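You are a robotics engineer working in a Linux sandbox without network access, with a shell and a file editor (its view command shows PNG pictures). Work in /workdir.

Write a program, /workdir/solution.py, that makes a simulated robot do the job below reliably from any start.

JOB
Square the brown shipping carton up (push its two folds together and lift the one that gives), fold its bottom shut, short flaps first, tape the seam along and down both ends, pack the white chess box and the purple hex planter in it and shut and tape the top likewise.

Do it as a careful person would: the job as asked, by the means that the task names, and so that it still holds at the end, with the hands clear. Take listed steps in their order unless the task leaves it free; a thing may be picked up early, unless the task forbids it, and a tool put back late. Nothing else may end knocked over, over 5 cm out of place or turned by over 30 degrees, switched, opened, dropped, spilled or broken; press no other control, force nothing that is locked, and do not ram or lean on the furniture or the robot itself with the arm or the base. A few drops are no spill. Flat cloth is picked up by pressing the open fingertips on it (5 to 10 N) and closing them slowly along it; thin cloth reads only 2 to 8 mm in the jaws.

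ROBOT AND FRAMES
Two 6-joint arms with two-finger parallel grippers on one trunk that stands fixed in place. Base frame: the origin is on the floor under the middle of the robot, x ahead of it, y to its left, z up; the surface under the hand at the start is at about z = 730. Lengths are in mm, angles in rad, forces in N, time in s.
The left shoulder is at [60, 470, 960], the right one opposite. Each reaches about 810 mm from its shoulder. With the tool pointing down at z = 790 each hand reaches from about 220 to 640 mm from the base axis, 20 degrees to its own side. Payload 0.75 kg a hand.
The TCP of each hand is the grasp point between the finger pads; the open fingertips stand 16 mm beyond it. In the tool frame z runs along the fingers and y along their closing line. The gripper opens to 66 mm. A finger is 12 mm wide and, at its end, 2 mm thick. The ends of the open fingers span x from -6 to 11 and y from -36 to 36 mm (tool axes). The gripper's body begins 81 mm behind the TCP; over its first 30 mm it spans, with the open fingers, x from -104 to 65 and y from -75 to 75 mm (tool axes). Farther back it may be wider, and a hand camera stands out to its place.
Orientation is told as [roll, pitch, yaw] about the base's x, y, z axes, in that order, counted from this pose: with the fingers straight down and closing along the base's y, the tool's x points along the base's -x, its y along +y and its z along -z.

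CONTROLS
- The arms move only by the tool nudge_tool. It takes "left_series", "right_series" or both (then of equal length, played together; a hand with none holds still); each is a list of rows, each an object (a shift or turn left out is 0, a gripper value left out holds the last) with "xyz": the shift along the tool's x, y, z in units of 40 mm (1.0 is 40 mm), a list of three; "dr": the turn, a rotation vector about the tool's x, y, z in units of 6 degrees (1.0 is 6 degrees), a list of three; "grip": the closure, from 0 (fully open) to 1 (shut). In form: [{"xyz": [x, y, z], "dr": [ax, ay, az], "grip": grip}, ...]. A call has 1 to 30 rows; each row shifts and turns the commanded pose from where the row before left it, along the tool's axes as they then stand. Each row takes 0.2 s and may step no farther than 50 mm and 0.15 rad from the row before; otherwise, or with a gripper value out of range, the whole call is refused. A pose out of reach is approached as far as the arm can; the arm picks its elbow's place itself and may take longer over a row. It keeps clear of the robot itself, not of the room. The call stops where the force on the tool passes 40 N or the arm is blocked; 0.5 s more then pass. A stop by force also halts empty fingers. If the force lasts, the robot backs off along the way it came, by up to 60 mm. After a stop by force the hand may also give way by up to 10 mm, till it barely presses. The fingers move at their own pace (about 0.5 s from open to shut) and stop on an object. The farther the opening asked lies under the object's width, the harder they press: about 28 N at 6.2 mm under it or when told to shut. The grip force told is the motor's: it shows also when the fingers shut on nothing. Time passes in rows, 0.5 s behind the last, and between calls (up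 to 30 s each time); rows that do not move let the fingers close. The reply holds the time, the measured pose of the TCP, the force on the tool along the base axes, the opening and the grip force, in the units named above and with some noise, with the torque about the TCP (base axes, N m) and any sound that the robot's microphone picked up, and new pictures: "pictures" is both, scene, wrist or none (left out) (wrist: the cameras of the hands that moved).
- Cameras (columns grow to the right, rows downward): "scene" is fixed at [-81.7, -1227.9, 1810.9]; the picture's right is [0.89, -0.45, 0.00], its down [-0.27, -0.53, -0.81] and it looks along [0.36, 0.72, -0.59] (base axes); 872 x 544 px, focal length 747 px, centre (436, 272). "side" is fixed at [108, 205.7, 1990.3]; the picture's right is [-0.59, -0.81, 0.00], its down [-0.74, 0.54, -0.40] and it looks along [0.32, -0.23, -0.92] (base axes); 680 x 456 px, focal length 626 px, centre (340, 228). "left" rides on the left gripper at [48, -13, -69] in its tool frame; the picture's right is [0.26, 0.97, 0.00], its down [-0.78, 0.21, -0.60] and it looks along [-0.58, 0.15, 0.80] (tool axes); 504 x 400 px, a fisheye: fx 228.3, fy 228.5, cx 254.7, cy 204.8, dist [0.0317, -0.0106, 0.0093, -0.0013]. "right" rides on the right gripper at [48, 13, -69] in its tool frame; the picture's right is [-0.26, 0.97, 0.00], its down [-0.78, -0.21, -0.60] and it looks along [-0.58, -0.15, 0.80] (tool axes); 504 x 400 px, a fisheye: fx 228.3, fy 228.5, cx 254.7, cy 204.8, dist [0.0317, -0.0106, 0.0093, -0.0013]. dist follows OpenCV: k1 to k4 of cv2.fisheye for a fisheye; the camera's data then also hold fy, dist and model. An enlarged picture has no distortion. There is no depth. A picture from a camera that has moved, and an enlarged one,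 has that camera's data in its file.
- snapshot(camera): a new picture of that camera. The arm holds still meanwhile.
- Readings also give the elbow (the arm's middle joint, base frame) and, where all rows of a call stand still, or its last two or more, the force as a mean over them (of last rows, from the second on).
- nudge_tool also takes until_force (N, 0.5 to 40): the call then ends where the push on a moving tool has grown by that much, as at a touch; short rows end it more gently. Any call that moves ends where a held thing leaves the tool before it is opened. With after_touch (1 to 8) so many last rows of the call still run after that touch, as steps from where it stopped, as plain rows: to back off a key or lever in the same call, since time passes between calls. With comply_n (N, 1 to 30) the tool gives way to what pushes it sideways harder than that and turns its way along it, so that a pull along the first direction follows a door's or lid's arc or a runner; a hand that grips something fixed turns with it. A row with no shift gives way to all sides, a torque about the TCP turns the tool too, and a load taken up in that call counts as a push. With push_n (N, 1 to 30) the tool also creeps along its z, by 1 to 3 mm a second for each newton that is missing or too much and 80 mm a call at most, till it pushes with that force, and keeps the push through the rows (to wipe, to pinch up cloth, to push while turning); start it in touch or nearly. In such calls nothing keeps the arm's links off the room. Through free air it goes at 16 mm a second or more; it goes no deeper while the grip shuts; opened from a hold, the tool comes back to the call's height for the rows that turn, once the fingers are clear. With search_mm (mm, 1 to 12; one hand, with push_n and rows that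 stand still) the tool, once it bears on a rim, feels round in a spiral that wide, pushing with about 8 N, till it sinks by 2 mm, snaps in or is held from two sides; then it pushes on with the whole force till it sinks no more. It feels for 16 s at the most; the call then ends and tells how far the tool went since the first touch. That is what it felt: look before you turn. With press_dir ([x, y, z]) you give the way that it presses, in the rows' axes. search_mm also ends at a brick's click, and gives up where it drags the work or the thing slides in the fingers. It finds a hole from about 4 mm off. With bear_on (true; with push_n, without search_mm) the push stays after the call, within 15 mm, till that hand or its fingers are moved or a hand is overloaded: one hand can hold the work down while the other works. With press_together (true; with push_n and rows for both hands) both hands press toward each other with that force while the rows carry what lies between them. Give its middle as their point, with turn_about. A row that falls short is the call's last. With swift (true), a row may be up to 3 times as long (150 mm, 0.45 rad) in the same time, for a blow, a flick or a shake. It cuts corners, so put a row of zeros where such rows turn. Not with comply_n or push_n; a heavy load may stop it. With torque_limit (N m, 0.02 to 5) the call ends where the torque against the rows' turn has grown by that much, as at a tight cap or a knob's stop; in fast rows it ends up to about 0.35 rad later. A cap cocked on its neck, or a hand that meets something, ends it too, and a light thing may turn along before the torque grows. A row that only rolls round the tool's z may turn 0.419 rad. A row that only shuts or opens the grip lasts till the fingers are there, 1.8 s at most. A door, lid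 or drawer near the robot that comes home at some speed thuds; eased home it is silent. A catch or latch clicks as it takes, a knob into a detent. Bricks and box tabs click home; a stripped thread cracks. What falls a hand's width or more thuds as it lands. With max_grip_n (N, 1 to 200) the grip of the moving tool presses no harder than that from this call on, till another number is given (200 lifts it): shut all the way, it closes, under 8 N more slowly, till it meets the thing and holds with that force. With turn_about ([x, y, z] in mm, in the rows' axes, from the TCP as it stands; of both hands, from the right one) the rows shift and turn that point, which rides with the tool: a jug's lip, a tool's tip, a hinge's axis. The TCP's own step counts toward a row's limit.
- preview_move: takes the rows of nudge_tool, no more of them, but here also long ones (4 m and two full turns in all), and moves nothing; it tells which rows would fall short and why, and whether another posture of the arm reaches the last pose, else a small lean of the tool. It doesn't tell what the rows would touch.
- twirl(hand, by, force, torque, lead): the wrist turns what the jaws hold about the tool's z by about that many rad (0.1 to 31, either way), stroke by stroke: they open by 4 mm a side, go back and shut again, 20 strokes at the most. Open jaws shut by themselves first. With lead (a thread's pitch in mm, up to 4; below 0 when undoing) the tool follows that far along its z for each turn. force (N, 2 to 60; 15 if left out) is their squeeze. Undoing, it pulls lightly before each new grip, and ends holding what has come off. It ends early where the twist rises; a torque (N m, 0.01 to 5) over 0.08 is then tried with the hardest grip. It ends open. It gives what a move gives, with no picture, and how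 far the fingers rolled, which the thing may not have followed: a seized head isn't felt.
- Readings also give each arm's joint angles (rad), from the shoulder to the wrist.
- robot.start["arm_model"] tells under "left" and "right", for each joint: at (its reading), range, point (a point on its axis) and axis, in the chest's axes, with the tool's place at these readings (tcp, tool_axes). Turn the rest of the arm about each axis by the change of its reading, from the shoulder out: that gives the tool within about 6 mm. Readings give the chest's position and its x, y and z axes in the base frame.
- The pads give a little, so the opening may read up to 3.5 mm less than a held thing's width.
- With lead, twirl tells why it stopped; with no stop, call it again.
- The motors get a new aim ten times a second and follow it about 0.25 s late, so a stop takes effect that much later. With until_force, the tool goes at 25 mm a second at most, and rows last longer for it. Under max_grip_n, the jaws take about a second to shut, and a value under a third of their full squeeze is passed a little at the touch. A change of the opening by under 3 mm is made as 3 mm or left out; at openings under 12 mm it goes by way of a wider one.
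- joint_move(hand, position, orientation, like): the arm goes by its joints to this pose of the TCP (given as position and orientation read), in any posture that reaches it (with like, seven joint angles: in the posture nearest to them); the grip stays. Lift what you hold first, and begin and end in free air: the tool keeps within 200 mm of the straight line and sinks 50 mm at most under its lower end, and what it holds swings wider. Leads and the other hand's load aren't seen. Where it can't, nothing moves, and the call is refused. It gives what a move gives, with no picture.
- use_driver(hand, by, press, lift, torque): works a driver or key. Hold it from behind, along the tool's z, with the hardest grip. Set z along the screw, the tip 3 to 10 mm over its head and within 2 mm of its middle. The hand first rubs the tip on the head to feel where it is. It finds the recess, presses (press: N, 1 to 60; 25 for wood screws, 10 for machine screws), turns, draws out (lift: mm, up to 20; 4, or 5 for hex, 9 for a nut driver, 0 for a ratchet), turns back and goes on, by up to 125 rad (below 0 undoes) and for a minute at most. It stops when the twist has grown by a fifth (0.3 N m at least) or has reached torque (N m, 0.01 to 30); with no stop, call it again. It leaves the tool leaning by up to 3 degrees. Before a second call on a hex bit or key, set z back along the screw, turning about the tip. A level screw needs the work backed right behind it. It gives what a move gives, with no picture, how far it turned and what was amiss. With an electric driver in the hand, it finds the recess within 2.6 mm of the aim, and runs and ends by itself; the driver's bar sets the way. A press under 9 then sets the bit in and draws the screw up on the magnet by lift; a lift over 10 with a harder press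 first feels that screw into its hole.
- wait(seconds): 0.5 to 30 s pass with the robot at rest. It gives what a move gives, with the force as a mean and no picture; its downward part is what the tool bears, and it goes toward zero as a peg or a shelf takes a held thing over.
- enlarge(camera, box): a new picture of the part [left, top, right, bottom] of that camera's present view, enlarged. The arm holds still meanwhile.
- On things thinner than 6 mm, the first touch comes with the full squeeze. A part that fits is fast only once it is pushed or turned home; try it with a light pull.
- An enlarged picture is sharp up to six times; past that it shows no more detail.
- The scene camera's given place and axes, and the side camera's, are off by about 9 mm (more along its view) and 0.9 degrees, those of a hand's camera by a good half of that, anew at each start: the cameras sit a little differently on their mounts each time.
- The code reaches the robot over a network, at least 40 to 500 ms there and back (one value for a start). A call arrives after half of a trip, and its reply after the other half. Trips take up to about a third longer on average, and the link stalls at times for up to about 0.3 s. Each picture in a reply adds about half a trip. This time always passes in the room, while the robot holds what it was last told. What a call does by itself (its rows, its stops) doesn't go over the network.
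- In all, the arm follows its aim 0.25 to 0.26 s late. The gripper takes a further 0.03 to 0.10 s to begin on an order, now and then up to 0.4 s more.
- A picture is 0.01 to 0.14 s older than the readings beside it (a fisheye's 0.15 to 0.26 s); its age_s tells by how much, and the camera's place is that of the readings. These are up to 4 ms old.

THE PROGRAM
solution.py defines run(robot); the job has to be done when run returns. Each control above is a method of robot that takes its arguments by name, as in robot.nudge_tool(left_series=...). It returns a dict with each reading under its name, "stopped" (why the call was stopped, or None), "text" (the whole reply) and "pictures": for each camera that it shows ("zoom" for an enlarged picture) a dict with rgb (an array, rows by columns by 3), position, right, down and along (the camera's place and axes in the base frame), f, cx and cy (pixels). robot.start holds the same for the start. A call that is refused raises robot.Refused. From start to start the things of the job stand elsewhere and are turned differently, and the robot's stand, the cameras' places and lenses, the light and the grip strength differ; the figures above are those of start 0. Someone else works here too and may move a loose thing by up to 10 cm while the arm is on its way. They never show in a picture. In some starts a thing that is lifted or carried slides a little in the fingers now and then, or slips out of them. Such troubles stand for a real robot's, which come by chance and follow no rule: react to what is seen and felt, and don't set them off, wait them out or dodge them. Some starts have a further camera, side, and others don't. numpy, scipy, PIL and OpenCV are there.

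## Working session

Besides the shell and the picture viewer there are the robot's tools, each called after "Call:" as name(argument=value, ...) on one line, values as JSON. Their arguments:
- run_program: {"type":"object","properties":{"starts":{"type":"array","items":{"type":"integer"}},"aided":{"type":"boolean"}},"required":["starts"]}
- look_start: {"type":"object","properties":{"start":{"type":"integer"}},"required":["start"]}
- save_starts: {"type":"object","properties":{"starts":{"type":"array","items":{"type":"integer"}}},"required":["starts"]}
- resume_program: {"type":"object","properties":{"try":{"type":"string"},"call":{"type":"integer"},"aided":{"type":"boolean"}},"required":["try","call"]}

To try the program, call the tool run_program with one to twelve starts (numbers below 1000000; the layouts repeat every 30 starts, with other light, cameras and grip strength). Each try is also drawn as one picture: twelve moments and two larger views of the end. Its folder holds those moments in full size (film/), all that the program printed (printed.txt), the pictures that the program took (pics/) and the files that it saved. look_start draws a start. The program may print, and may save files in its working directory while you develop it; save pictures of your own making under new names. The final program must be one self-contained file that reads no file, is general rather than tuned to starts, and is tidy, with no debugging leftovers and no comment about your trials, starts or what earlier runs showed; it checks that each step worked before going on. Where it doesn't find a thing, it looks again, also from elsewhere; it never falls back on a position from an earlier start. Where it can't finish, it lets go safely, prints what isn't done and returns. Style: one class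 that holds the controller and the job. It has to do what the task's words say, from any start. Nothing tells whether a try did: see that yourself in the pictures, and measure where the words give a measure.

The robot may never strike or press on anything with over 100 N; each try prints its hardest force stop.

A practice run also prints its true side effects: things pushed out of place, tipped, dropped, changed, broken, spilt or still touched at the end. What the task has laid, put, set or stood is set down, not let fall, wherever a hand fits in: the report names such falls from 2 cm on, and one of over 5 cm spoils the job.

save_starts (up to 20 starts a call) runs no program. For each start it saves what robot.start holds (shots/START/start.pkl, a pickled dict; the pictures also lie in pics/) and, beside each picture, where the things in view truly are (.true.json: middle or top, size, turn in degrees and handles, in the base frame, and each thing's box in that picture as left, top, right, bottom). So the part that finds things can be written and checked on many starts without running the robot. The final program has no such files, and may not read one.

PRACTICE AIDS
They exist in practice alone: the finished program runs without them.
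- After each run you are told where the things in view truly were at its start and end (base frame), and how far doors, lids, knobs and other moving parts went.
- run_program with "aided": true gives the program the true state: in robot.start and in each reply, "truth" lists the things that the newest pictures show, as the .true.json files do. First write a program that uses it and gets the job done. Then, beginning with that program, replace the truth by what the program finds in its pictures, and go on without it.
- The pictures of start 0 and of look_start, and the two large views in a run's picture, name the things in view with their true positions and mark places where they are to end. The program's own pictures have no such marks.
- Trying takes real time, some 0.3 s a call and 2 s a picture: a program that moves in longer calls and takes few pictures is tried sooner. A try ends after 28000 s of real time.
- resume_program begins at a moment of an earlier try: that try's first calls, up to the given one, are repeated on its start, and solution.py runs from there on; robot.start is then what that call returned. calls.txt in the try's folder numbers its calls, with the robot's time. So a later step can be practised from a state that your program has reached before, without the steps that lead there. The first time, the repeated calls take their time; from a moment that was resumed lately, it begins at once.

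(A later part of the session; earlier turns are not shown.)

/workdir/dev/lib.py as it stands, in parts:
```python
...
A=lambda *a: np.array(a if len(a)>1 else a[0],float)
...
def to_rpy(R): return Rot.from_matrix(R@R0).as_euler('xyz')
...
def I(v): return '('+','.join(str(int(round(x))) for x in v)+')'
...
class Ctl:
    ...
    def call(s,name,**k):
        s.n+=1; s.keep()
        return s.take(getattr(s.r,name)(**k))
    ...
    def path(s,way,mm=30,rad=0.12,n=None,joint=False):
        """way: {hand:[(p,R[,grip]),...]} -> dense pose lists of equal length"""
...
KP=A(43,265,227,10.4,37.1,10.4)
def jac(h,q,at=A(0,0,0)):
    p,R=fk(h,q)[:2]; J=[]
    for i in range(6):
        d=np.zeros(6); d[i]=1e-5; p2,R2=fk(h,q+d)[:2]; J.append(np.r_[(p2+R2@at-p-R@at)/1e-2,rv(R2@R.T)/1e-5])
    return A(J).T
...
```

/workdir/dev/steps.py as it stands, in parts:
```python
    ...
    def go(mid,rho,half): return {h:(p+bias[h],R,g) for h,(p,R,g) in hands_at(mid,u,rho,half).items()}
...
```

```bash
cd /workdir; tools/lg | cut -c1-220
```

```text
/workdir/runs/056_start2
state restored 1.0
[270 487.3] start |l p(223,40,895) e(-2,13,-17) F(-1,0,1) a3 |r p(503,-217,917) e(8,-6,15) F(2,0,3)
[ 1.3   0.29  1.8  -0.29  0.79  0.75] [ 0.51  0.57  1.22  0.02  1.33 -1.9 ]
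[274 492.8] at w89 B[95 93 91 90] T[1 0 1 2] c(364,-95,851) u(-75,66,0) v(0,0,-100) |l p(254,8,847) e(-5,12,-17) F(0,-2,3) |r p(478,-193,878) e(10,-6,14) F(2,1,3)
[275 496.3] squeezed w89 B[95 93 91 90] T[1 0 0 3] c(353,-92,856) u(-74,67,-4) v(3,-3,-100) |l p(279,2,845) e(-27,15,-29) F(-16,26,7) a6 |r p(452,-160,877) e(44,-44,2) F(24,-5,-2) a5
[276 497.5] (364,-95,872)(139,-90,65) (7,19,-36) (-5,15,9) w89 B[95 93 91 90] T[1 0 0 1] c(354,-89,856) u(-74,67,-3) v(4,-1,-100) |l p(280,4,847) e(-27,17,-47) F(-12,15,-6) a7 |r p(449,-161,893) e(42,-45,-3) F(12,-11,-4)
[277 499.9] (400,0,872)(90,-90,60) (-22,-3,-19) (2,10,14) w89 B[95 93 91 90] T[1 0 0 1] c(355,7,883) u(-3,99,-12) v(-22,-12,-97) |l p(378,119,864) e(4,35,-30) F(-10,19,0) a6 |r p(402,-112,896) e(28,-28,2) F(10,-6,-2)
[278 501.7] (400,0,872)(90,-90,30) (-25,-10,-14) (2,14,25) w89 B[95 93 91 90] T[1 0 1 1] c(333,-12,867) u(-30,94,-17) v(5,-16,-99) |l p(375,116,861) e(-4,18,-23) F(0,6,2) a4 |r p(402,-112,900) e(23,-15,16) F(4,-6,5) a3
[279 504.4] (400,0,879)(90,-30,32) (-16,-13,-5) (6,13,25) w89 B[95 93 91 90] T[1 0 -1 1] c(339,-23,868) u(-30,94,-18) v(5,-17,-98) |l p(382,113,873) e(1,13,-12) F(0,4,5) |r p(405,-113,903) e(24,-14,19) F(4,-6,4) a4
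[280 508.2] (400,0,875)(90,30,33) (-14,-5,-2) (-3,6,6) w89 B[95 99 91 90] T[1 0 -5 1] c(334,-13,870) u(-7,100,-5) v(-20,-7,-98) |l p(391,122,870) e(15,20,-4) F(6,6,6) a3 |r p(402,-122,878) e(26,-20,4) F(8,-6,-9) a4
[281 512.0] (400,0,875)(90,90,35) (-30,-9,-17) (-2,13,22) w89 B[94 92 90 90] T[1 -0 1 2] c(362,-5,836) u(-27,96,-11) v(-94,-29,-21) |l p(370,120,858) e(-8,21,-27) F(-12,12,0) a4 |r p(398,-116,897) e(19,-17,12) F(-5,-11,3
[283 515.3] down w89 B[94 92 90 90] T[1 -0 1 2] c(354,-3,804) u(-27,96,0) v(-96,-27,0) |l p(369,122,770) e(-10,22,-22) F(-7,10,7) a4 |r p(401,-116,805) e(22,-17,13) F(-3,-11,6) a3
[284 517.3] open w89 B[94 92 90 90] T[1 -0 1 2] c(353,-1,804) u(-26,97,0) v(-97,-26,0) |l p(390,168,762) e(-10,14,-23) F(5,-3,-6) a4 |r p(407,-152,794) e(7,2,10) F(5,4,-3)
[285 519.5] clear w89 B[94 92 90 90] T[1 -0 1 2] c(353,-1,804) u(-26,97,0) v(-97,-26,0) |l p(391,206,915) e(-9,8,-23) F(0,-1,-6) a4 |r p(401,-204,939) e(1,-5,0) F(-1,1,-6)
```

View /workdir/runs/056_start2/film.png

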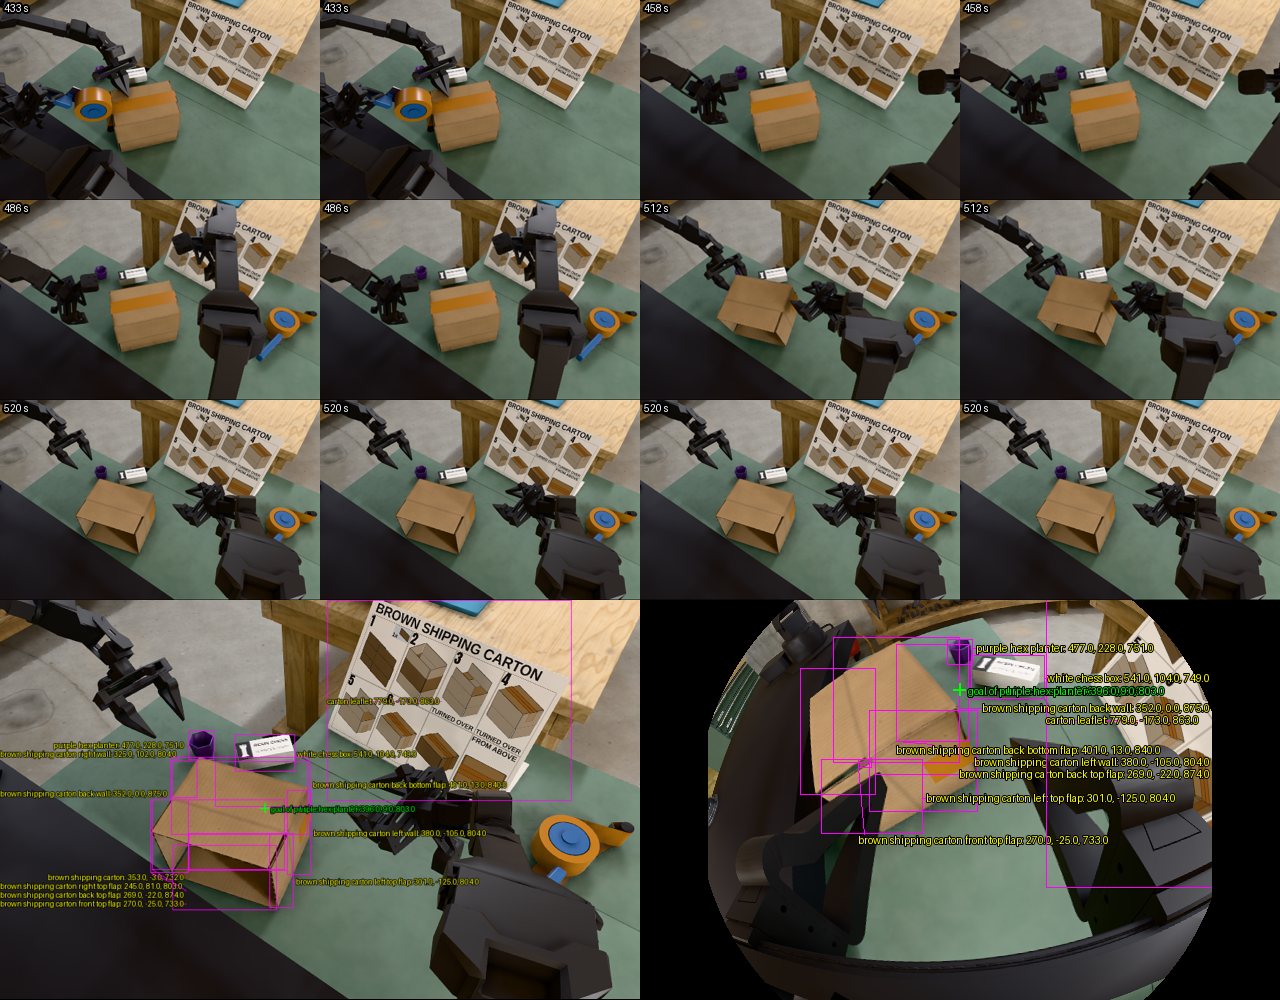

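```bash
cd /workdir; python3 - <<'E'
import sys; sys.path.insert(0,'/workdir/dev')
from lib import *
for l in open('runs/056_start2/lag.txt'):
    h,qc,q,F,T=json.loads(l); qc,q=A(qc),A(q); J=jac(h,q); tau=J.T@np.r_[F,T]
    print(h[0],I((q-qc)*1000),I(tau/KP*1000))
E
grep -l joint_move runs/*/calls.txt
```

```text
l (-9,47,20,16,13,-4) (-6,9,7,11,5,6)
r (-26,9,2,19,-1,-23) (-10,9,5,-25,-6,-11)
l (-2,25,6,18,18,-4) (-4,-7,-8,-26,-11,-3)
r (-19,0,-29,15,20,2) (35,6,18,-28,88,13)
l (-1,17,25,17,9,-2) (8,-7,-8,-8,-16,-1)
r (-24,-10,-24,14,17,-6) (-7,-7,-6,22,-8,9)
l (31,21,47,41,33,-19) (63,-2,34,134,109,-29)
r (-108,6,-29,-41,5,-25) (-204,-3,-21,-261,-99,-47)
l (31,52,54,27,21,-12) (67,16,33,105,71,-37)
r (-110,9,-15,-38,0,-31) (-171,5,-4,-319,-46,-55)
l (-48,19,55,-57,-2,26) (-58,7,30,-205,71,-12)
r (-83,0,-9,-10,28,-46) (-123,3,-4,-160,-42,-55)
l (-22,14,30,-61,-26,18) (-34,-1,4,-77,-2,-29)
r (-54,-26,-17,-15,6,20) (-83,-9,-6,49,-12,5)
l (-26,3,23,-28,-14,0) (-33,-9,-3,24,26,-12)
r (-49,-22,-24,5,15,0) (-79,-8,-6,66,-3,-26)
l (-53,3,17,8,6,-24) (-88,-13,-13,130,31,-50)
r (-67,3,-16,-7,9,11) (-109,14,3,82,-65,-25)
l (-24,18,50,-37,-16,-5) (13,5,24,-208,35,-31)
r (-56,-23,-2,-5,15,-5) (-45,-4,9,-84,13,-11)
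l (-26,15,53,-21,-18,-4) (4,-1,15,-144,32,-17)
r (-59,-18,-1,-7,15,10) (-45,-2,10,-74,7,4)
l (-26,18,51,-18,-16,-8) (-1,-3,13,-123,27,-13)
r (-57,-26,0,-13,12,18) (-58,-6,6,-41,14,6)
l (-14,33,26,-17,-18,3) (-13,6,-5,50,-29,15)
r (-8,-5,-19,-3,23,17) (-10,1,-6,66,-21,16)
l (-2,28,27,-35,-15,20) (7,8,6,-51,-13,-3)
r (-23,10,1,18,32,-25) (10,9,8,-72,-10,-5)
```

```bash
cd /workdir
cat > solution.py <<'E'
import sys; sys.path.insert(0,'/workdir/dev')
from flip import *
def run(robot):
    t0=time.time(); c=Ctl(robot); rng=np.random.default_rng(1); log('t0',t0%10000)
    P={'left':(A(350,200,1000),R0),'right':(A(350,-200,1000),R0)}
    for h in P:
        r=c.call('joint_move',hand=h,position=P[h][0].tolist(),orientation=to_rpy(P[h][1]).tolist()); c.cmd[h]=P[h]; c.st('jm '+r['text'][:200].replace('\n',' '))
    for k in range(22):
        W={h:(P[h][0]+rng.uniform(-1,1,3)*A(80,50,60),Rot.from_rotvec(rng.uniform(-1,1,3)*A(.4,.4,.8)).as_matrix()@R0) for h in P}
        c.go(**W,mm=48,rad=.145,joint=True); c.st('m')
    log('t1',time.time()%10000)
E
```

```text
(no output)
```

Call:
run_program(starts=[2,3,5,6])

```text
start 2: the program ran to its end; ended at 49 s after 24 calls; force stops 0; side effects: none; picture: runs/057_start2/film.png
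truly, at the start (base frame, mm): brown shipping carton middle [385.0, -88.0, 732.0], turned -100.0 degrees; white chess box middle [536.0, 98.0, 749.0], turned -46.0 degrees; brown shipping carton inside top [341.0, -80.0, 803.0], turned -100.0 degrees; purple hex planter middle [477.0, 228.0, 751.0], turned -63.0 degrees; brown shipping carton back wall middle [361.0, -225.0, 741.0], turned to 178.0 degrees (shut 90.0, open 0.0); brown shipping carton back bottom flap middle [276.0, -211.0, 741.0], turned to 0.0 degrees (shut 90.0, open 0.0); brown shipping carton back top flap middle [447.0, -240.0, 741.0], turned to 0.0 degrees (shut 90.0, open 0.0); brown shipping carton right bottom flap middle [274.0, -246.0, 734.0], turned to -0.0 degrees (shut 90.0, open 0.0); brown shipping carton left wall middle [391.0, -53.0, 738.0], turned to 2.0 degrees (shut 90.0, open 0.0); brown shipping carton front bottom flap middle [300.0, -73.0, 732.0], turned to 0.0 degrees (shut 90.0, open 0.0); brown shipping carton front top flap middle [470.0, -102.0, 732.0], turned to 0.0 degrees (shut 90.0, open 0.0); brown shipping carton left bottom flap middle [310.0, -39.0, 738.0], turned to 0.0 degrees (shut 90.0, open 0.0); brown shipping carton left top flap middle [472.0, -67.0, 738.0], turned to 0.0 degrees (shut 90.0, open 0.0); carton leaflet middle [779.0, -173.0, 863.0], turned -94.0 degrees
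truly, at the end (base frame, mm): brown shipping carton middle [385.0, -88.0, 732.0], turned -100.0 degrees; white chess box middle [536.0, 98.0, 749.0], turned -46.0 degrees; brown shipping carton inside top [341.0, -80.0, 803.0], turned -100.0 degrees; purple hex planter middle [477.0, 228.0, 751.0], turned -63.0 degrees; brown shipping carton back bottom flap middle [276.0, -211.0, 741.0], turned to 0.0 degrees (shut 90.0, open 0.0); brown shipping carton back wall middle [361.0, -225.0, 741.0], turned to 178.0 degrees (shut 90.0, open 0.0); brown shipping carton right bottom flap middle [274.0, -246.0, 734.0], turned to -0.0 degrees (shut 90.0, open 0.0); brown shipping carton back top flap middle [447.0, -240.0, 741.0], turned to 0.0 degrees (shut 90.0, open 0.0); brown shipping carton front bottom flap middle [300.0, -73.0, 732.0], turned to 0.0 degrees (shut 90.0, open 0.0); brown shipping carton left bottom flap middle [310.0, -39.0, 738.0], turned to 0.0 degrees (shut 90.0, open 0.0); brown shipping carton left wall middle [391.0, -53.0, 738.0], turned to 2.0 degrees (shut 90.0, open 0.0); brown shipping carton front top flap middle [470.0, -102.0, 732.0], turned to 0.0 degrees (shut 90.0, open 0.0); brown shipping carton left top flap middle [472.0, -67.0, 738.0], turned to 0.0 degrees (shut 90.0, open 0.0)
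truly, parts that move: brown shipping carton back wall turns from 90 (shut) to 0 (open) degrees: 178 at the start, 178 to 178 on the way, 178 at the end; brown shipping carton back bottom flap turns from 90 (shut) to 0 (open) degrees: 0 at the start, 0 to 0 on the way, 0 at the end; brown shipping carton back top flap turns from 90 (shut) to 0 (open) degrees: 0 at the start, 0 to 0 on the way, 0 at the end; brown shipping carton right bottom flap turns from 90 (shut) to 0 (open) degrees: -0 at the start, -0 to -0 on the way, -0 at the end; brown shipping carton left wall turns from 90 (shut) to 0 (open) degrees: 2 at the start, 2 to 2 on the way, 2 at the end; brown shipping carton front bottom flap turns from 90 (shut) to 0 (open) degrees: 0 at the start, 0 to 0 on the way, 0 at the end; brown shipping carton front top flap turns from 90 (shut) to 0 (open) degrees: 0 at the start, 0 to 0 on the way, 0 at the end; brown shipping carton left bottom flap turns from 90 (shut) to 0 (open) degrees: 0 at the start, 0 to 0 on the way, 0 at the end

start 3: the program ran to its end; ended at 54 s after 24 calls; force stops 0; side effects: none; picture: runs/057_start3/film.png
truly, at the start (base frame, mm): brown shipping carton middle [564.0, -242.0, 732.0], turned -107.0 degrees; white chess box middle [612.0, 74.0, 749.0], turned -179.0 degrees; brown shipping carton inside top [521.0, -229.0, 803.0], turned -107.0 degrees; purple hex planter middle [599.0, 181.0, 751.0], turned 30.0 degrees; brown shipping carton back bottom flap middle [440.0, -351.0, 741.0], turned to 0.0 degrees (shut 90.0, open 0.0); brown shipping carton front bottom flap middle [482.0, -217.0, 732.0], turned to 0.0 degrees (shut 90.0, open 0.0); brown shipping carton back wall middle [523.0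, -376.0, 741.0], turned to 178.0 degrees (shut 90.0, open 0.0); brown shipping carton left bottom flap middle [496.0, -185.0, 738.0], turned to 0.0 degrees (shut 90.0, open 0.0); brown shipping carton left wall middle [574.0, -209.0, 738.0], turned to 2.0 degrees (shut 90.0, open 0.0); brown shipping carton back top flap middle [605.0, -402.0, 741.0], turned to 0.0 degrees (shut 90.0, open 0.0); brown shipping carton front top flap middle [647.0, -268.0, 732.0], turned to 0.0 degrees (shut 90.0, open 0.0); brown shipping carton left top flap middle [653.0, -233.0, 738.0], turned to 0.0 degrees (shut 90.0, open 0.0)
truly, at the end (base frame, mm): brown shipping carton middle [564.0, -242.0, 732.0], turned -107.0 degrees; white chess box middle [612.0, 74.0, 749.0], turned -179.0 degrees; brown shipping carton inside top [521.0, -229.0, 803.0], turned -107.0 degrees; purple hex planter middle [599.0, 181.0, 751.0], turned 30.0 degrees; brown shipping carton front bottom flap middle [482.0, -217.0, 732.0], turned to 0.0 degrees (shut 90.0, open 0.0); brown shipping carton back bottom flap middle [440.0, -351.0, 741.0], turned to 0.0 degrees (shut 90.0, open 0.0); brown shipping carton left bottom flap middle [496.0, -185.0, 738.0], turned to 0.0 degrees (shut 90.0, open 0.0); brown shipping carton left wall middle [574.0, -209.0, 738.0], turned to 2.0 degrees (shut 90.0, open 0.0); brown shipping carton back wall middle [523.0, -376.0, 741.0], turned to 178.0 degrees (shut 90.0, open 0.0); brown shipping carton left top flap middle [653.0, -233.0, 738.0], turned to 0.0 degrees (shut 90.0, open 0.0); brown shipping carton front top flap middle [647.0, -268.0, 732.0], turned to 0.0 degrees (shut 90.0, open 0.0); brown shipping carton back top flap middle [605.0, -402.0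, 741.0], turned to 0.0 degrees (shut 90.0, open 0.0)
truly, parts that move: brown shipping carton back bottom flap turns from 90 (shut) to 0 (open) degrees: 0 at the start, 0 to 0 on the way, 0 at the end; brown shipping carton front bottom flap turns from 90 (shut) to 0 (open) degrees: 0 at the start, 0 to 0 on the way, 0 at the end; brown shipping carton back wall turns from 90 (shut) to 0 (open) degrees: 178 at the start, 178 to 178 on the way, 178 at the end; brown shipping carton left bottom flap turns from 90 (shut) to 0 (open) degrees: 0 at the start, 0 to 0 on the way, 0 at the end; brown shipping carton left wall turns from 90 (shut) to 0 (open) degrees: 2 at the start, 2 to 2 on the way, 2 at the end; brown shipping carton back top flap turns from 90 (shut) to 0 (open) degrees: 0 at the start, 0 to 0 on the way, 0 at the end; brown shipping carton front top flap turns from 90 (shut) to 0 (open) degrees: 0 at the start, 0 to 0 on the way, 0 at the end; brown shipping carton left top flap turns from 90 (shut) to 0 (open) degrees: 0 at the start, 0 to 0 on the way, 0 at the end

start 5: the program ran to its end; ended at 44 s after 24 calls; force stops 0; side effects: none; picture: runs/057_start5/film.png
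truly, at the start (base frame, mm): white chess box middle [465.0, -33.0, 749.0], turned 163.0 degrees; brown shipping carton inside top [482.0, -272.0, 803.0], turned -94.0 degrees; purple hex planter middle [560.0, 63.0, 751.0], turned 94.0 degrees; brown shipping carton front bottom flap middle [440.0, -269.0, 732.0], turned to 0.0 degrees (shut 90.0, open 0.0); brown shipping carton left bottom flap middle [447.0, -234.0, 738.0], turned to 0.0 degrees (shut 90.0, open 0.0); brown shipping carton back bottom flap middle [431.0, -409.0, 741.0], turned to 0.0 degrees (shut 90.0, open 0.0); brown shipping carton left wall middle [529.0, -240.0, 738.0], turned to 2.0 degrees (shut 90.0, open 0.0); brown shipping carton back wall middle [517.0, -414.0, 741.0], turned to 178.0 degrees (shut 90.0, open 0.0); brown shipping carton left top flap middle [611.0, -245.0, 738.0], turned to 0.0 degrees (shut 90.0, open 0.0); brown shipping carton front top flap middle [613.0, -281.0, 732.0], turned to 0.0 degrees (shut 90.0, open 0.0); brown shipping carton back top flap middle [603.0, -420.0, 741.0], turned to 0.0 degrees (shut 90.0, open 0.0)
truly, at the end (base frame, mm): brown shipping carton middle [527.0, -275.0, 732.0], turned -94.0 degrees; white chess box middle [465.0, -33.0, 749.0], turned 163.0 degrees; brown shipping carton inside top [482.0, -272.0, 803.0], turned -94.0 degrees; purple hex planter middle [560.0, 63.0, 751.0], turned 94.0 degrees; brown shipping carton left bottom flap middle [447.0, -234.0, 738.0], turned to 0.0 degrees (shut 90.0, open 0.0); brown shipping carton front bottom flap middle [440.0, -269.0, 732.0], turned to 0.0 degrees (shut 90.0, open 0.0); brown shipping carton left wall middle [529.0, -240.0, 738.0], turned to 2.0 degrees (shut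 90.0, open 0.0); brown shipping carton back bottom flap middle [431.0, -409.0, 741.0], turned to 0.0 degrees (shut 90.0, open 0.0); brown shipping carton back wall middle [517.0, -414.0, 741.0], turned to 178.0 degrees (shut 90.0, open 0.0); brown shipping carton left top flap middle [611.0, -245.0, 738.0], turned to 0.0 degrees (shut 90.0, open 0.0); brown shipping carton front top flap middle [613.0, -281.0, 732.0], turned to 0.0 degrees (shut 90.0, open 0.0); brown shipping carton back top flap middle [603.0, -420.0, 741.0], turned to 0.0 degrees (shut 90.0, open 0.0)
truly, parts that move: brown shipping carton front bottom flap turns from 90 (shut) to 0 (open) degrees: 0 at the start, 0 to 0 on the way, 0 at the end; brown shipping carton left bottom flap turns from 90 (shut) to 0 (open) degrees: 0 at the start, 0 to 0 on the way, 0 at the end; brown shipping carton back bottom flap turns from 90 (shut) to 0 (open) degrees: 0 at the start, 0 to 0 on the way, 0 at the end; brown shipping carton left wall turns from 90 (shut) to 0 (open) degrees: 2 at the start, 2 to 2 on the way, 2 at the end; brown shipping carton back wall turns from 90 (shut) to 0 (open) degrees: 178 at the start, 178 to 178 on the way, 178 at the end; brown shipping carton left top flap turns from 90 (shut) to 0 (open) degrees: 0 at the start, 0 to 0 on the way, 0 at the end; brown shipping carton front top flap turns from 90 (shut) to 0 (open) degrees: 0 at the start, 0 to 0 on the way, 0 at the end; brown shipping carton back top flap turns from 90 (shut) to 0 (open) degrees: 0 at the start, 0 to 0 on the way, 0 at the end

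start 6: the program ran to its end; ended at 49 s after 24 calls; force stops 0; side effects: none; picture: runs/057_start6/film.png
truly, at the start (base frame, mm): white chess box middle [484.0, 36.0, 749.0], turned -171.0 degrees; brown shipping carton inside top [392.0, -144.0, 803.0], turned -96.0 degrees; purple hex planter middle [368.0, 166.0, 751.0], turned 110.0 degrees; brown shipping carton back bottom flap middle [336.0, -279.0, 741.0], turned to 0.0 degrees (shut 90.0, open 0.0); brown shipping carton back wall middle [422.0, -287.0, 741.0], turned to 178.0 degrees (shut 90.0, open 0.0); brown shipping carton front bottom flap middle [350.0, -139.0, 732.0], turned to 0.0 degrees (shut 90.0, open 0.0); brown shipping carton left bottom flap middle [358.0, -105.0, 738.0], turned to 0.0 degrees (shut 90.0, open 0.0); brown shipping carton right bottom flap middle [336.0, -314.0, 734.0], turned to -0.0 degrees (shut 90.0, open 0.0); brown shipping carton left wall middle [440.0, -113.0, 738.0], turned to 2.0 degrees (shut 90.0, open 0.0); brown shipping carton right wall middle [418.0, -323.0, 734.0], turned to 2.0 degrees (shut 90.0, open 0.0); brown shipping carton back top flap middle [507.0, -296.0, 741.0], turned to 0.0 degrees (shut 90.0, open 0.0); brown shipping carton front top flap middle [522.0, -157.0, 732.0], turned to 0.0 degrees (shut 90.0, open 0.0); brown shipping carton left top flap middle [522.0, -122.0, 738.0], turned to 0.0 degrees (shut 90.0, open 0.0); brown shipping carton right top flap middle [500.0, -331.0, 734.0], turned to -0.0 degrees (shut 90.0, open 0.0)
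truly, at the end (base frame, mm): white chess box middle [484.0, 36.0, 749.0], turned -171.0 degrees; brown shipping carton inside top [392.0, -144.0, 803.0], turned -96.0 degrees; purple hex planter middle [368.0, 166.0, 751.0], turned 110.0 degrees; brown shipping carton back bottom flap middle [336.0, -279.0, 741.0], turned to 0.0 degrees (shut 90.0, open 0.0); brown shipping carton front bottom flap middle [350.0, -139.0, 732.0], turned to 0.0 degrees (shut 90.0, open 0.0); brown shipping carton left bottom flap middle [358.0, -105.0, 738.0], turned to 0.0 degrees (shut 90.0, open 0.0); brown shipping carton right bottom flap middle [336.0, -314.0, 734.0], turned to -0.0 degrees (shut 90.0, open 0.0); brown shipping carton back wall middle [422.0, -287.0, 741.0], turned to 178.0 degrees (shut 90.0, open 0.0); brown shipping carton left wall middle [440.0, -113.0, 738.0], turned to 2.0 degrees (shut 90.0, open 0.0); brown shipping carton right wall middle [418.0, -323.0, 734.0], turned to 2.0 degrees (shut 90.0, open 0.0); brown shipping carton back top flap middle [507.0, -296.0, 741.0], turned to 0.0 degrees (shut 90.0, open 0.0); brown shipping carton front top flap middle [522.0, -157.0, 732.0], turned to 0.0 degrees (shut 90.0, open 0.0); brown shipping carton left top flap middle [522.0, -122.0, 738.0], turned to 0.0 degrees (shut 90.0, open 0.0); brown shipping carton right top flap middle [500.0, -331.0, 734.0], turned to -0.0 degrees (shut 90.0, open 0.0)
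truly, parts that move: brown shipping carton back bottom flap turns from 90 (shut) to 0 (open) degrees: 0 at the start, 0 to 0 on the way, 0 at the end; brown shipping carton back wall turns from 90 (shut) to 0 (open) degrees: 178 at the start, 178 to 178 on the way, 178 at the end; brown shipping carton front bottom flap turns from 90 (shut) to 0 (open) degrees: 0 at the start, 0 to 0 on the way, 0 at the end; brown shipping carton left bottom flap turns from 90 (shut) to 0 (open) degrees: 0 at the start, 0 to 0 on the way, 0 at the end; brown shipping carton right bottom flap turns from 90 (shut) to 0 (open) degrees: -0 at the start, -0 to -0 on the way, -0 at the end; brown shipping carton left wall turns from 90 (shut) to 0 (open) degrees: 2 at the start, 2 to 2 on the way, 2 at the end; brown shipping carton right wall turns from 90 (shut) to 0 (open) degrees: 2 at the start, 2 to 2 on the way, 2 at the end; brown shipping carton back top flap turns from 90 (shut) to 0 (open) degrees: 0 at the start, 0 to 0 on the way, 0 at the end
```

```bash
cd /workdir; ls runs | tail -4; for d in $(ls runs | tail -4); do grep '^t[01]' runs/$d/log.txt | tr '\n' ' '; tail -1 runs/$d/calls.txt; done; tools/lg | cut -c1-300 | head -14; python3 - <<'E'
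import sys,glob; sys.path.insert(0,'/workdir/dev')
from lib import *
for d in sorted(glob.glob('runs/*'))[-4:]:
  for hh in ('left','right'):
    DQ=[];TT=[]
    for l in open(d+'/lag.txt'):
        h,qc,q,F,T=json.loads(l)
        if h!=hh: continue
        qc,q=A(qc),A(q); J=jac(h,q); DQ.append(q-qc); TT.append(J.T@np.r_[F,T])
    DQ=A(DQ);TT=A(TT); print(d,hh,'mean',I(DQ.mean(0)*1000),'sd',I(DQ.std(0)*1000),'K',I([np.polyfit(DQ[:,i],TT[:,i],1)[0] for i in range(6)]),'r',A([np.corrcoef(DQ[:,i],TT[:,i])[0,1] for i in range(6)]),'tsd',TT.std(0))
E
```

```text
057_start2
057_start3
057_start5
057_start6
t0 6864.5816349983215 t1 6889.131110429764 24 48.5 s nudge_tool
t0 6864.732846498489 t1 6891.736665010452 24 53.4 s nudge_tool
t0 6864.503993272781 t1 6887.0202033519745 24 43.8 s nudge_tool
t0 6864.778491020203 t1 6889.111063480377 24 48.4 s nudge_tool
/workdir/runs/057_start6
t0 6864.778491020203
[1 1.3] jm clock: 1.3 left_position: [349.8, 198.9, 989.3] left_orientation: [0.024, 0.021, 0.002] left_force: [7.9, -6.9, 1.3] left_torque: [0.07, 0.05, 0.11] left_width: 66.0 left_grip_force: 0.1 left_joint an |l p(350,199,989) e(0,-1,-11) F(8,-7,1) |r p(356,-218,1063) e(0,0,0) F(-4,-3,-3)
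[2 2.5] jm clock: 2.5 left_position: [349.6, 199.1, 989.2] left_orientation: [0.024, 0.021, 0.002] left_force: [7.6, -7.6, 0.8] left_torque: [0.07, 0.07, 0.1] left_width: 66.0 left_grip_force: 0.0 left_joint ang |l p(350,199,989) e(0,-1,-11) F(8,-8,1) |r p(351,-201,998) e(1,-1,-2) F(2,2,4)
[3 4.2] m |l p(351,245,956) e(-1,0,-2) F(1,0,4) |r p(398,-209,998) e(-5,0,-8) F(-12,-10,-4)
[4 6.2] m |l p(322,230,969) e(0,1,-8) F(6,-6,1) |r p(305,-223,1022) e(3,0,-8) F(7,8,3)
[5 8.6] m |l p(420,224,996) e(-4,2,-9) F(-8,5,-3) |r p(348,-240,1007) e(-4,-2,-7) F(-8,-5,-4)
[6 10.1] m |l p(279,204,988) e(3,1,-7) F(7,-6,2) |r p(362,-227,1033) e(-2,-3,-8) F(-8,-7,-4)
[7 11.9] m |l p(292,235,1016) e(-2,3,-6) F(-5,7,-3) |r p(302,-241,1035) e(2,1,-8) F(8,5,2)
[8 14.3] m |l p(311,152,1010) e(-2,1,-7) F(-8,9,-4) |r p(306,-187,1028) e(1,-1,-8) F(6,6,2)
[9 16.9] m |l p(413,192,998) e(0,0,-13) F(9,-6,1) |r p(400,-162,1011) e(-3,0,-8) F(-12,-10,-6)
[10 19.1] m |l p(401,160,1030) e(-2,3,-9) F(-8,7,-4) |r p(381,-231,976) e(1,1,-12) F(8,10,0)
[11 20.7] m |l p(288,213,977) e(2,-1,-9) F(7,-8,1) |r p(406,-187,1029) e(-3,0,-8) F(-11,-9,-6)
[12 22.7] m |l p(426,176,965) e(-4,1,-6) F(-2,2,2) |r p(381,-235,974) e(-1,2,-11) F(9,8,0)
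runs/057_start2 left mean (-1,17,5,2,1,-2) sd (6,11,11,6,5,8) K (26,-10,230,-1,-196,11) r [ 0.34 -0.15  0.93 -0.02 -0.6   0.89] tsd [0.44 0.72 2.72 0.18 1.69 0.09]
runs/057_start2 right mean (0,16,7,0,0,-2) sd (6,11,14,7,6,9) K (22,-33,201,-3,-219,11) r [ 0.28 -0.54  0.93 -0.11 -0.73  0.83] tsd [0.45 0.71 2.99 0.22 1.91 0.12]
runs/057_start3 left mean (0,16,5,2,2,-1) sd (5,10,11,6,5,8) K (5,-19,249,4,-211,12) r [ 0.06 -0.21  0.96  0.12 -0.62  0.84] tsd [0.42 0.88 2.93 0.2  1.74 0.1 ]
runs/057_start3 right mean (0,18,6,0,1,-1) sd (5,11,11,6,6,8) K (35,-25,234,-16,-238,10) r [ 0.45 -0.54  0.96 -0.48 -0.77  0.79] tsd [0.41 0.49 2.8  0.22 1.86 0.11]
runs/057_start5 left mean (0,16,6,0,2,-1) sd (7,10,9,7,6,10) K (28,8,261,-1,-103,11) r [ 0.39  0.12  0.86 -0.03 -0.36  0.86] tsd [0.5  0.69 2.65 0.19 1.65 0.13]
runs/057_start5 right mean (0,17,7,0,0,-2) sd (6,11,14,7,6,9) K (20,-40,206,-10,-196,10) r [ 0.25 -0.68  0.91 -0.34 -0.64  0.78] tsd [0.45 0.65 3.07 0.21 1.97 0.12]
runs/057_start6 left mean (-1,16,6,2,2,-1) sd (4,11,11,7,5,7) K (36,-3,255,9,-181,10) r [ 0.38 -0.04  0.98  0.27 -0.58  0.75] tsd [0.4  0.73 2.76 0.22 1.69 0.09]
runs/057_start6 right mean (0,18,6,1,0,-2) sd (5,11,12,7,5,7) K (29,-40,252,-1,-280,8) r [ 0.28 -0.65  0.95 -0.02 -0.69  0.77] tsd [0.53 0.69 3.27 0.2  2.08 0.08]
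```

```bash
cd /workdir
ls shots/2 shots/2/pics; cat shots/2/pics/*right.json; echo; python3 -c "
import json,glob
for t in json.load(open(glob.glob('shots/2/pics/*right.true.json')[0])): print(t)
" | cut -c1-420
```

```text
shots/2:
pics
start.pkl

shots/2/pics:
000_left.json
000_left.png
000_left.true.json
000_right.json
000_right.png
000_right.true.json
000_scene.json
000_scene.png
000_scene.true.json
000_side.json
000_side.png
000_side.true.json
{"position": [320.9, -181.1, 1029.5], "right": [0.2499, 0.9682, -0.0172], "down": [0.7856, -0.1923, 0.5881], "along": [0.566, -0.1605, -0.8086], "f": 228.3, "cx": 254.7, "cy": 204.8, "fy": 228.5, "dist": [0.0317, -0.0106, 0.0093, -0.0013], "model": "fisheye", "age_s": 0.234}
time_s
things
```

```bash
cd /workdir; python3 -c "
import json,glob
for t in json.load(open(glob.glob('shots/2/pics/*right.true.json')[0]))['things']: print(t)
" | cut -c1-330; python3 - <<'E'
from PIL import Image
W=Image.new('RGB',(504*3,800))
for i,s in enumerate((2,5,11)):
    for j,h in enumerate(('left','right')): W.paste(Image.open(f'/workdir/shots/{s}/pics/000_{h}.png'),(504*i,400*j))
W.save('/workdir/view/a.png')
E
```

```text
{'name': 'brown shipping carton', 'centre': [385.0, -88.0, 732.0], 'size': [210.0, 101.0, 4.0], 'yaw': -100.0, 'tilt': 0, 'foot_top_z': [730.0, 733.0]}
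{'name': 'white chess box', 'centre': [536.0, 98.0, 749.0], 'size': [120.0, 52.0, 38.0], 'yaw': -46.0, 'tilt': 0, 'foot_top_z': [730.0, 768.0], 'box': [413, 132, 444, 156]}
{'name': 'brown shipping carton inside', 'top': [341.0, -80.0, 803.0], 'size': [198.0, 128.0], 'yaw': -100.0}
{'name': 'purple hex planter', 'centre': [477.0, 228.0, 751.0], 'size': [56.0, 48.0, 42.0], 'yaw': -63.0, 'tilt': 0, 'foot_top_z': [730.0, 772.0], 'box': [454, 113, 489, 152]}
{'name': 'brown shipping carton back wall', 'centre': [361.0, -225.0, 741.0], 'moves': 'turns', 'axis': [-0.99, 0.17, 0.0], 'pivot': [344.0, -329.0, 739.0], 'now': 178.0, 'shut_open': [90.0, 0.0], 'box': [123, 65, 294, 161]}
{'name': 'brown shipping carton back bottom flap', 'centre': [276.0, -211.0, 741.0], 'handles': [[244.0, -240.0, 741.0]], 'moves': 'turns', 'axis': [-0.17, -0.99, 0.0], 'pivot': [312.0, -217.0, 741.0], 'now': 0.0, 'shut_open': [90.0, 0.0], 'box': [111, 13, 288, 95]}
{'name': 'brown shipping carton back top flap', 'centre': [447.0, -240.0, 741.0], 'handles': [[473.0, -245.0, 741.0]], 'moves': 'turns', 'axis': [0.17, 0.99, 0.0], 'pivot': [411.0, -234.0, 741.0], 'now': 0.0, 'shut_open': [90.0, 0.0], 'box': [150, 140, 291, 198]}
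{'name': 'brown shipping carton right bottom flap', 'centre': [274.0, -246.0, 734.0], 'handles': [[251.0, -220.0, 733.0]], 'moves': 'turns', 'axis': [0.17, 0.99, -0.03], 'pivot': [309.0, -252.0, 734.0], 'now': -0.0, 'shut_open': [90.0, 0.0]}
{'name': 'brown shipping carton left wall', 'centre': [391.0, -53.0, 738.0], 'moves': 'turns', 'axis': [-0.99, 0.17, 0.0], 'pivot': [379.0, -122.0, 739.0], 'now': 2.0, 'shut_open': [90.0, 0.0], 'box': [289, 59, 393, 145]}
{'name': 'brown shipping carton front bottom flap', 'centre': [300.0, -73.0, 732.0], 'handles': [[279.0, -35.0, 732.0]], 'moves': 'turns', 'axis': [0.17, 0.99, 0.0], 'pivot': [335.0, -79.0, 732.0], 'now': 0.0, 'shut_open': [90.0, 0.0], 'box': [281, 7, 394, 80]}
{'name': 'brown shipping carton front top flap', 'centre': [470.0, -102.0, 732.0], 'handles': [[497.0, -107.0, 732.0]], 'moves': 'turns', 'axis': [-0.17, -0.99, 0.0], 'pivot': [435.0, -96.0, 732.0], 'now': 0.0, 'shut_open': [90.0, 0.0], 'box': [290, 139, 295, 181]}
{'name': 'brown shipping carton left bottom flap', 'centre': [310.0, -39.0, 738.0], 'handles': [[279.0, -56.0, 739.0]], 'moves': 'turns', 'axis': [-0.17, -0.99, 0.03], 'pivot': [345.0, -45.0, 738.0], 'now': 0.0, 'shut_open': [90.0, 0.0], 'box': [285, 9, 395, 83]}
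{'name': 'brown shipping carton left top flap', 'centre': [472.0, -67.0, 738.0], 'handles': [[499.0, -71.0, 738.0]], 'moves': 'turns', 'axis': [0.17, 0.99, -0.03], 'pivot': [437.0, -61.0, 738.0], 'now': 0.0, 'shut_open': [90.0, 0.0], 'box': [293, 126, 379, 183]}
{'name': 'carton leaflet', 'centre': [779.0, -173.0, 863.0], 'size': [420.0, 193.0, 265.0], 'yaw': -94.0, 'tilt': 0, 'foot_top_z': [730.0, 995.0], 'box': [197, 245, 396, 362]}
```

View /workdir/view/a.png

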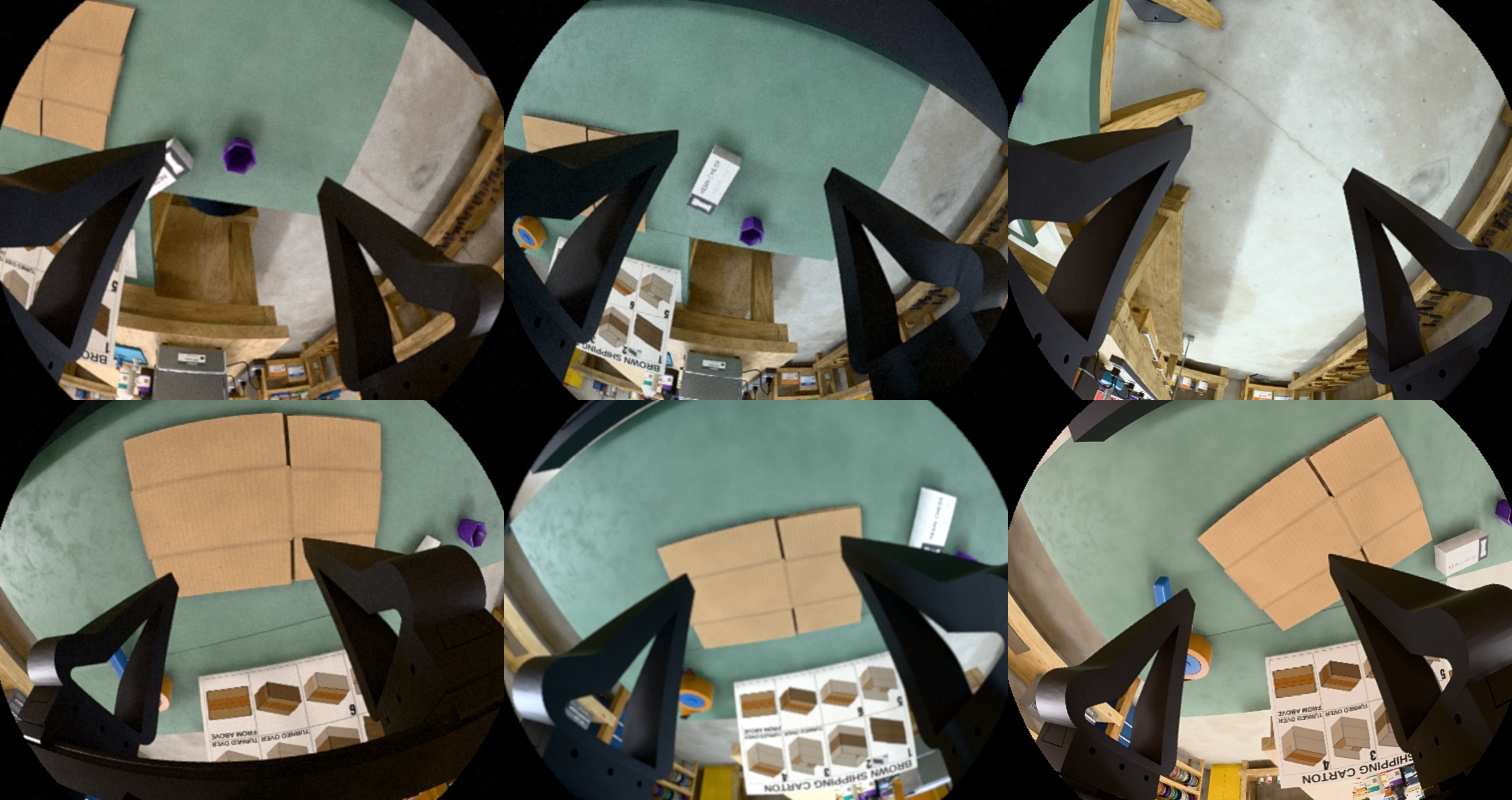

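```bash
cd /workdir; python3 - <<'E'
import sys,glob; sys.path.insert(0,'/workdir/dev')
from lib import *
for d in sorted(glob.glob('runs/057*')):
  for hh in ('left','right'):
    L=[json.loads(l) for l in open(d+'/lag.txt')]; L=[l for l in L if l[0]==hh]
    QC=A([l[1] for l in L]); Q=A([l[2] for l in L]); S=np.sign(np.diff(QC,axis=0)); big=np.abs(np.diff(QC,axis=0))>.03; dq=(Q-QC)[1:]*1000; Q=Q[1:]
    o=f'{d[-6:]} {hh[0]}'
    for i in range(6):
        g=A([jac(hh,q,A(0,0,-100))[2,i] for q in Q]); M=np.c_[np.ones(len(Q)),S[:,i]] if i in (0,5) else np.c_[g/KP[i]*1000,S[:,i]]
        m=big[:,i]; x=np.linalg.lstsq(M[m],dq[m,i],rcond=None)[0]; o+=f' |{x[0]:5.1f} {x[1]:5.1f} ({np.std(M[m]@x-dq[m,i]):.1f})'
    print(o)
E
```

```text
start2 l | -2.1  -5.2 (1.6) |-11.7 -11.1 (3.3) | -5.6 -10.8 (3.4) | -2.4  -2.2 (3.0) | -2.2  -3.9 (2.8) | -2.7  -7.1 (3.5)
start2 r | -0.1  -5.4 (2.2) |-10.7 -11.6 (3.4) | -6.4 -12.1 (3.4) | -1.7  -5.0 (2.4) | -2.3  -3.9 (2.8) |  0.0  -8.5 (4.1)
start3 l | -0.5  -4.6 (1.9) |-11.1 -10.7 (2.3) | -5.2 -11.0 (2.9) | -2.1  -3.1 (2.8) | -4.3  -3.3 (2.6) | -1.4  -6.9 (3.5)
start3 r |  0.5  -5.0 (1.9) |-11.1 -11.8 (2.3) | -6.3 -11.7 (2.5) | -1.3  -4.5 (2.9) | -3.2  -4.3 (3.6) |  0.8  -7.6 (4.4)
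start5 l | -0.3  -6.6 (2.7) |-11.0 -10.3 (2.9) | -5.7  -7.5 (4.2) | -2.0  -4.0 (2.5) | -3.6  -2.9 (4.2) | -1.7  -9.2 (4.4)
start5 r | -0.4  -5.5 (2.2) |-11.0 -11.7 (3.4) | -6.9 -12.7 (5.2) | -1.6  -4.8 (3.0) | -3.0  -3.1 (5.0) | -0.4  -7.4 (5.2)
start6 l | -1.5  -3.9 (1.7) |-11.2 -11.4 (1.4) | -5.8 -10.7 (2.6) | -1.9  -3.4 (2.7) | -4.0  -4.0 (2.2) | -1.7  -5.7 (3.4)
start6 r |  0.4  -5.0 (1.4) |-11.3 -11.7 (3.3) | -6.2 -11.6 (3.3) | -1.4  -4.6 (2.9) | -1.8  -3.5 (2.9) | -0.1  -6.7 (3.0)
```

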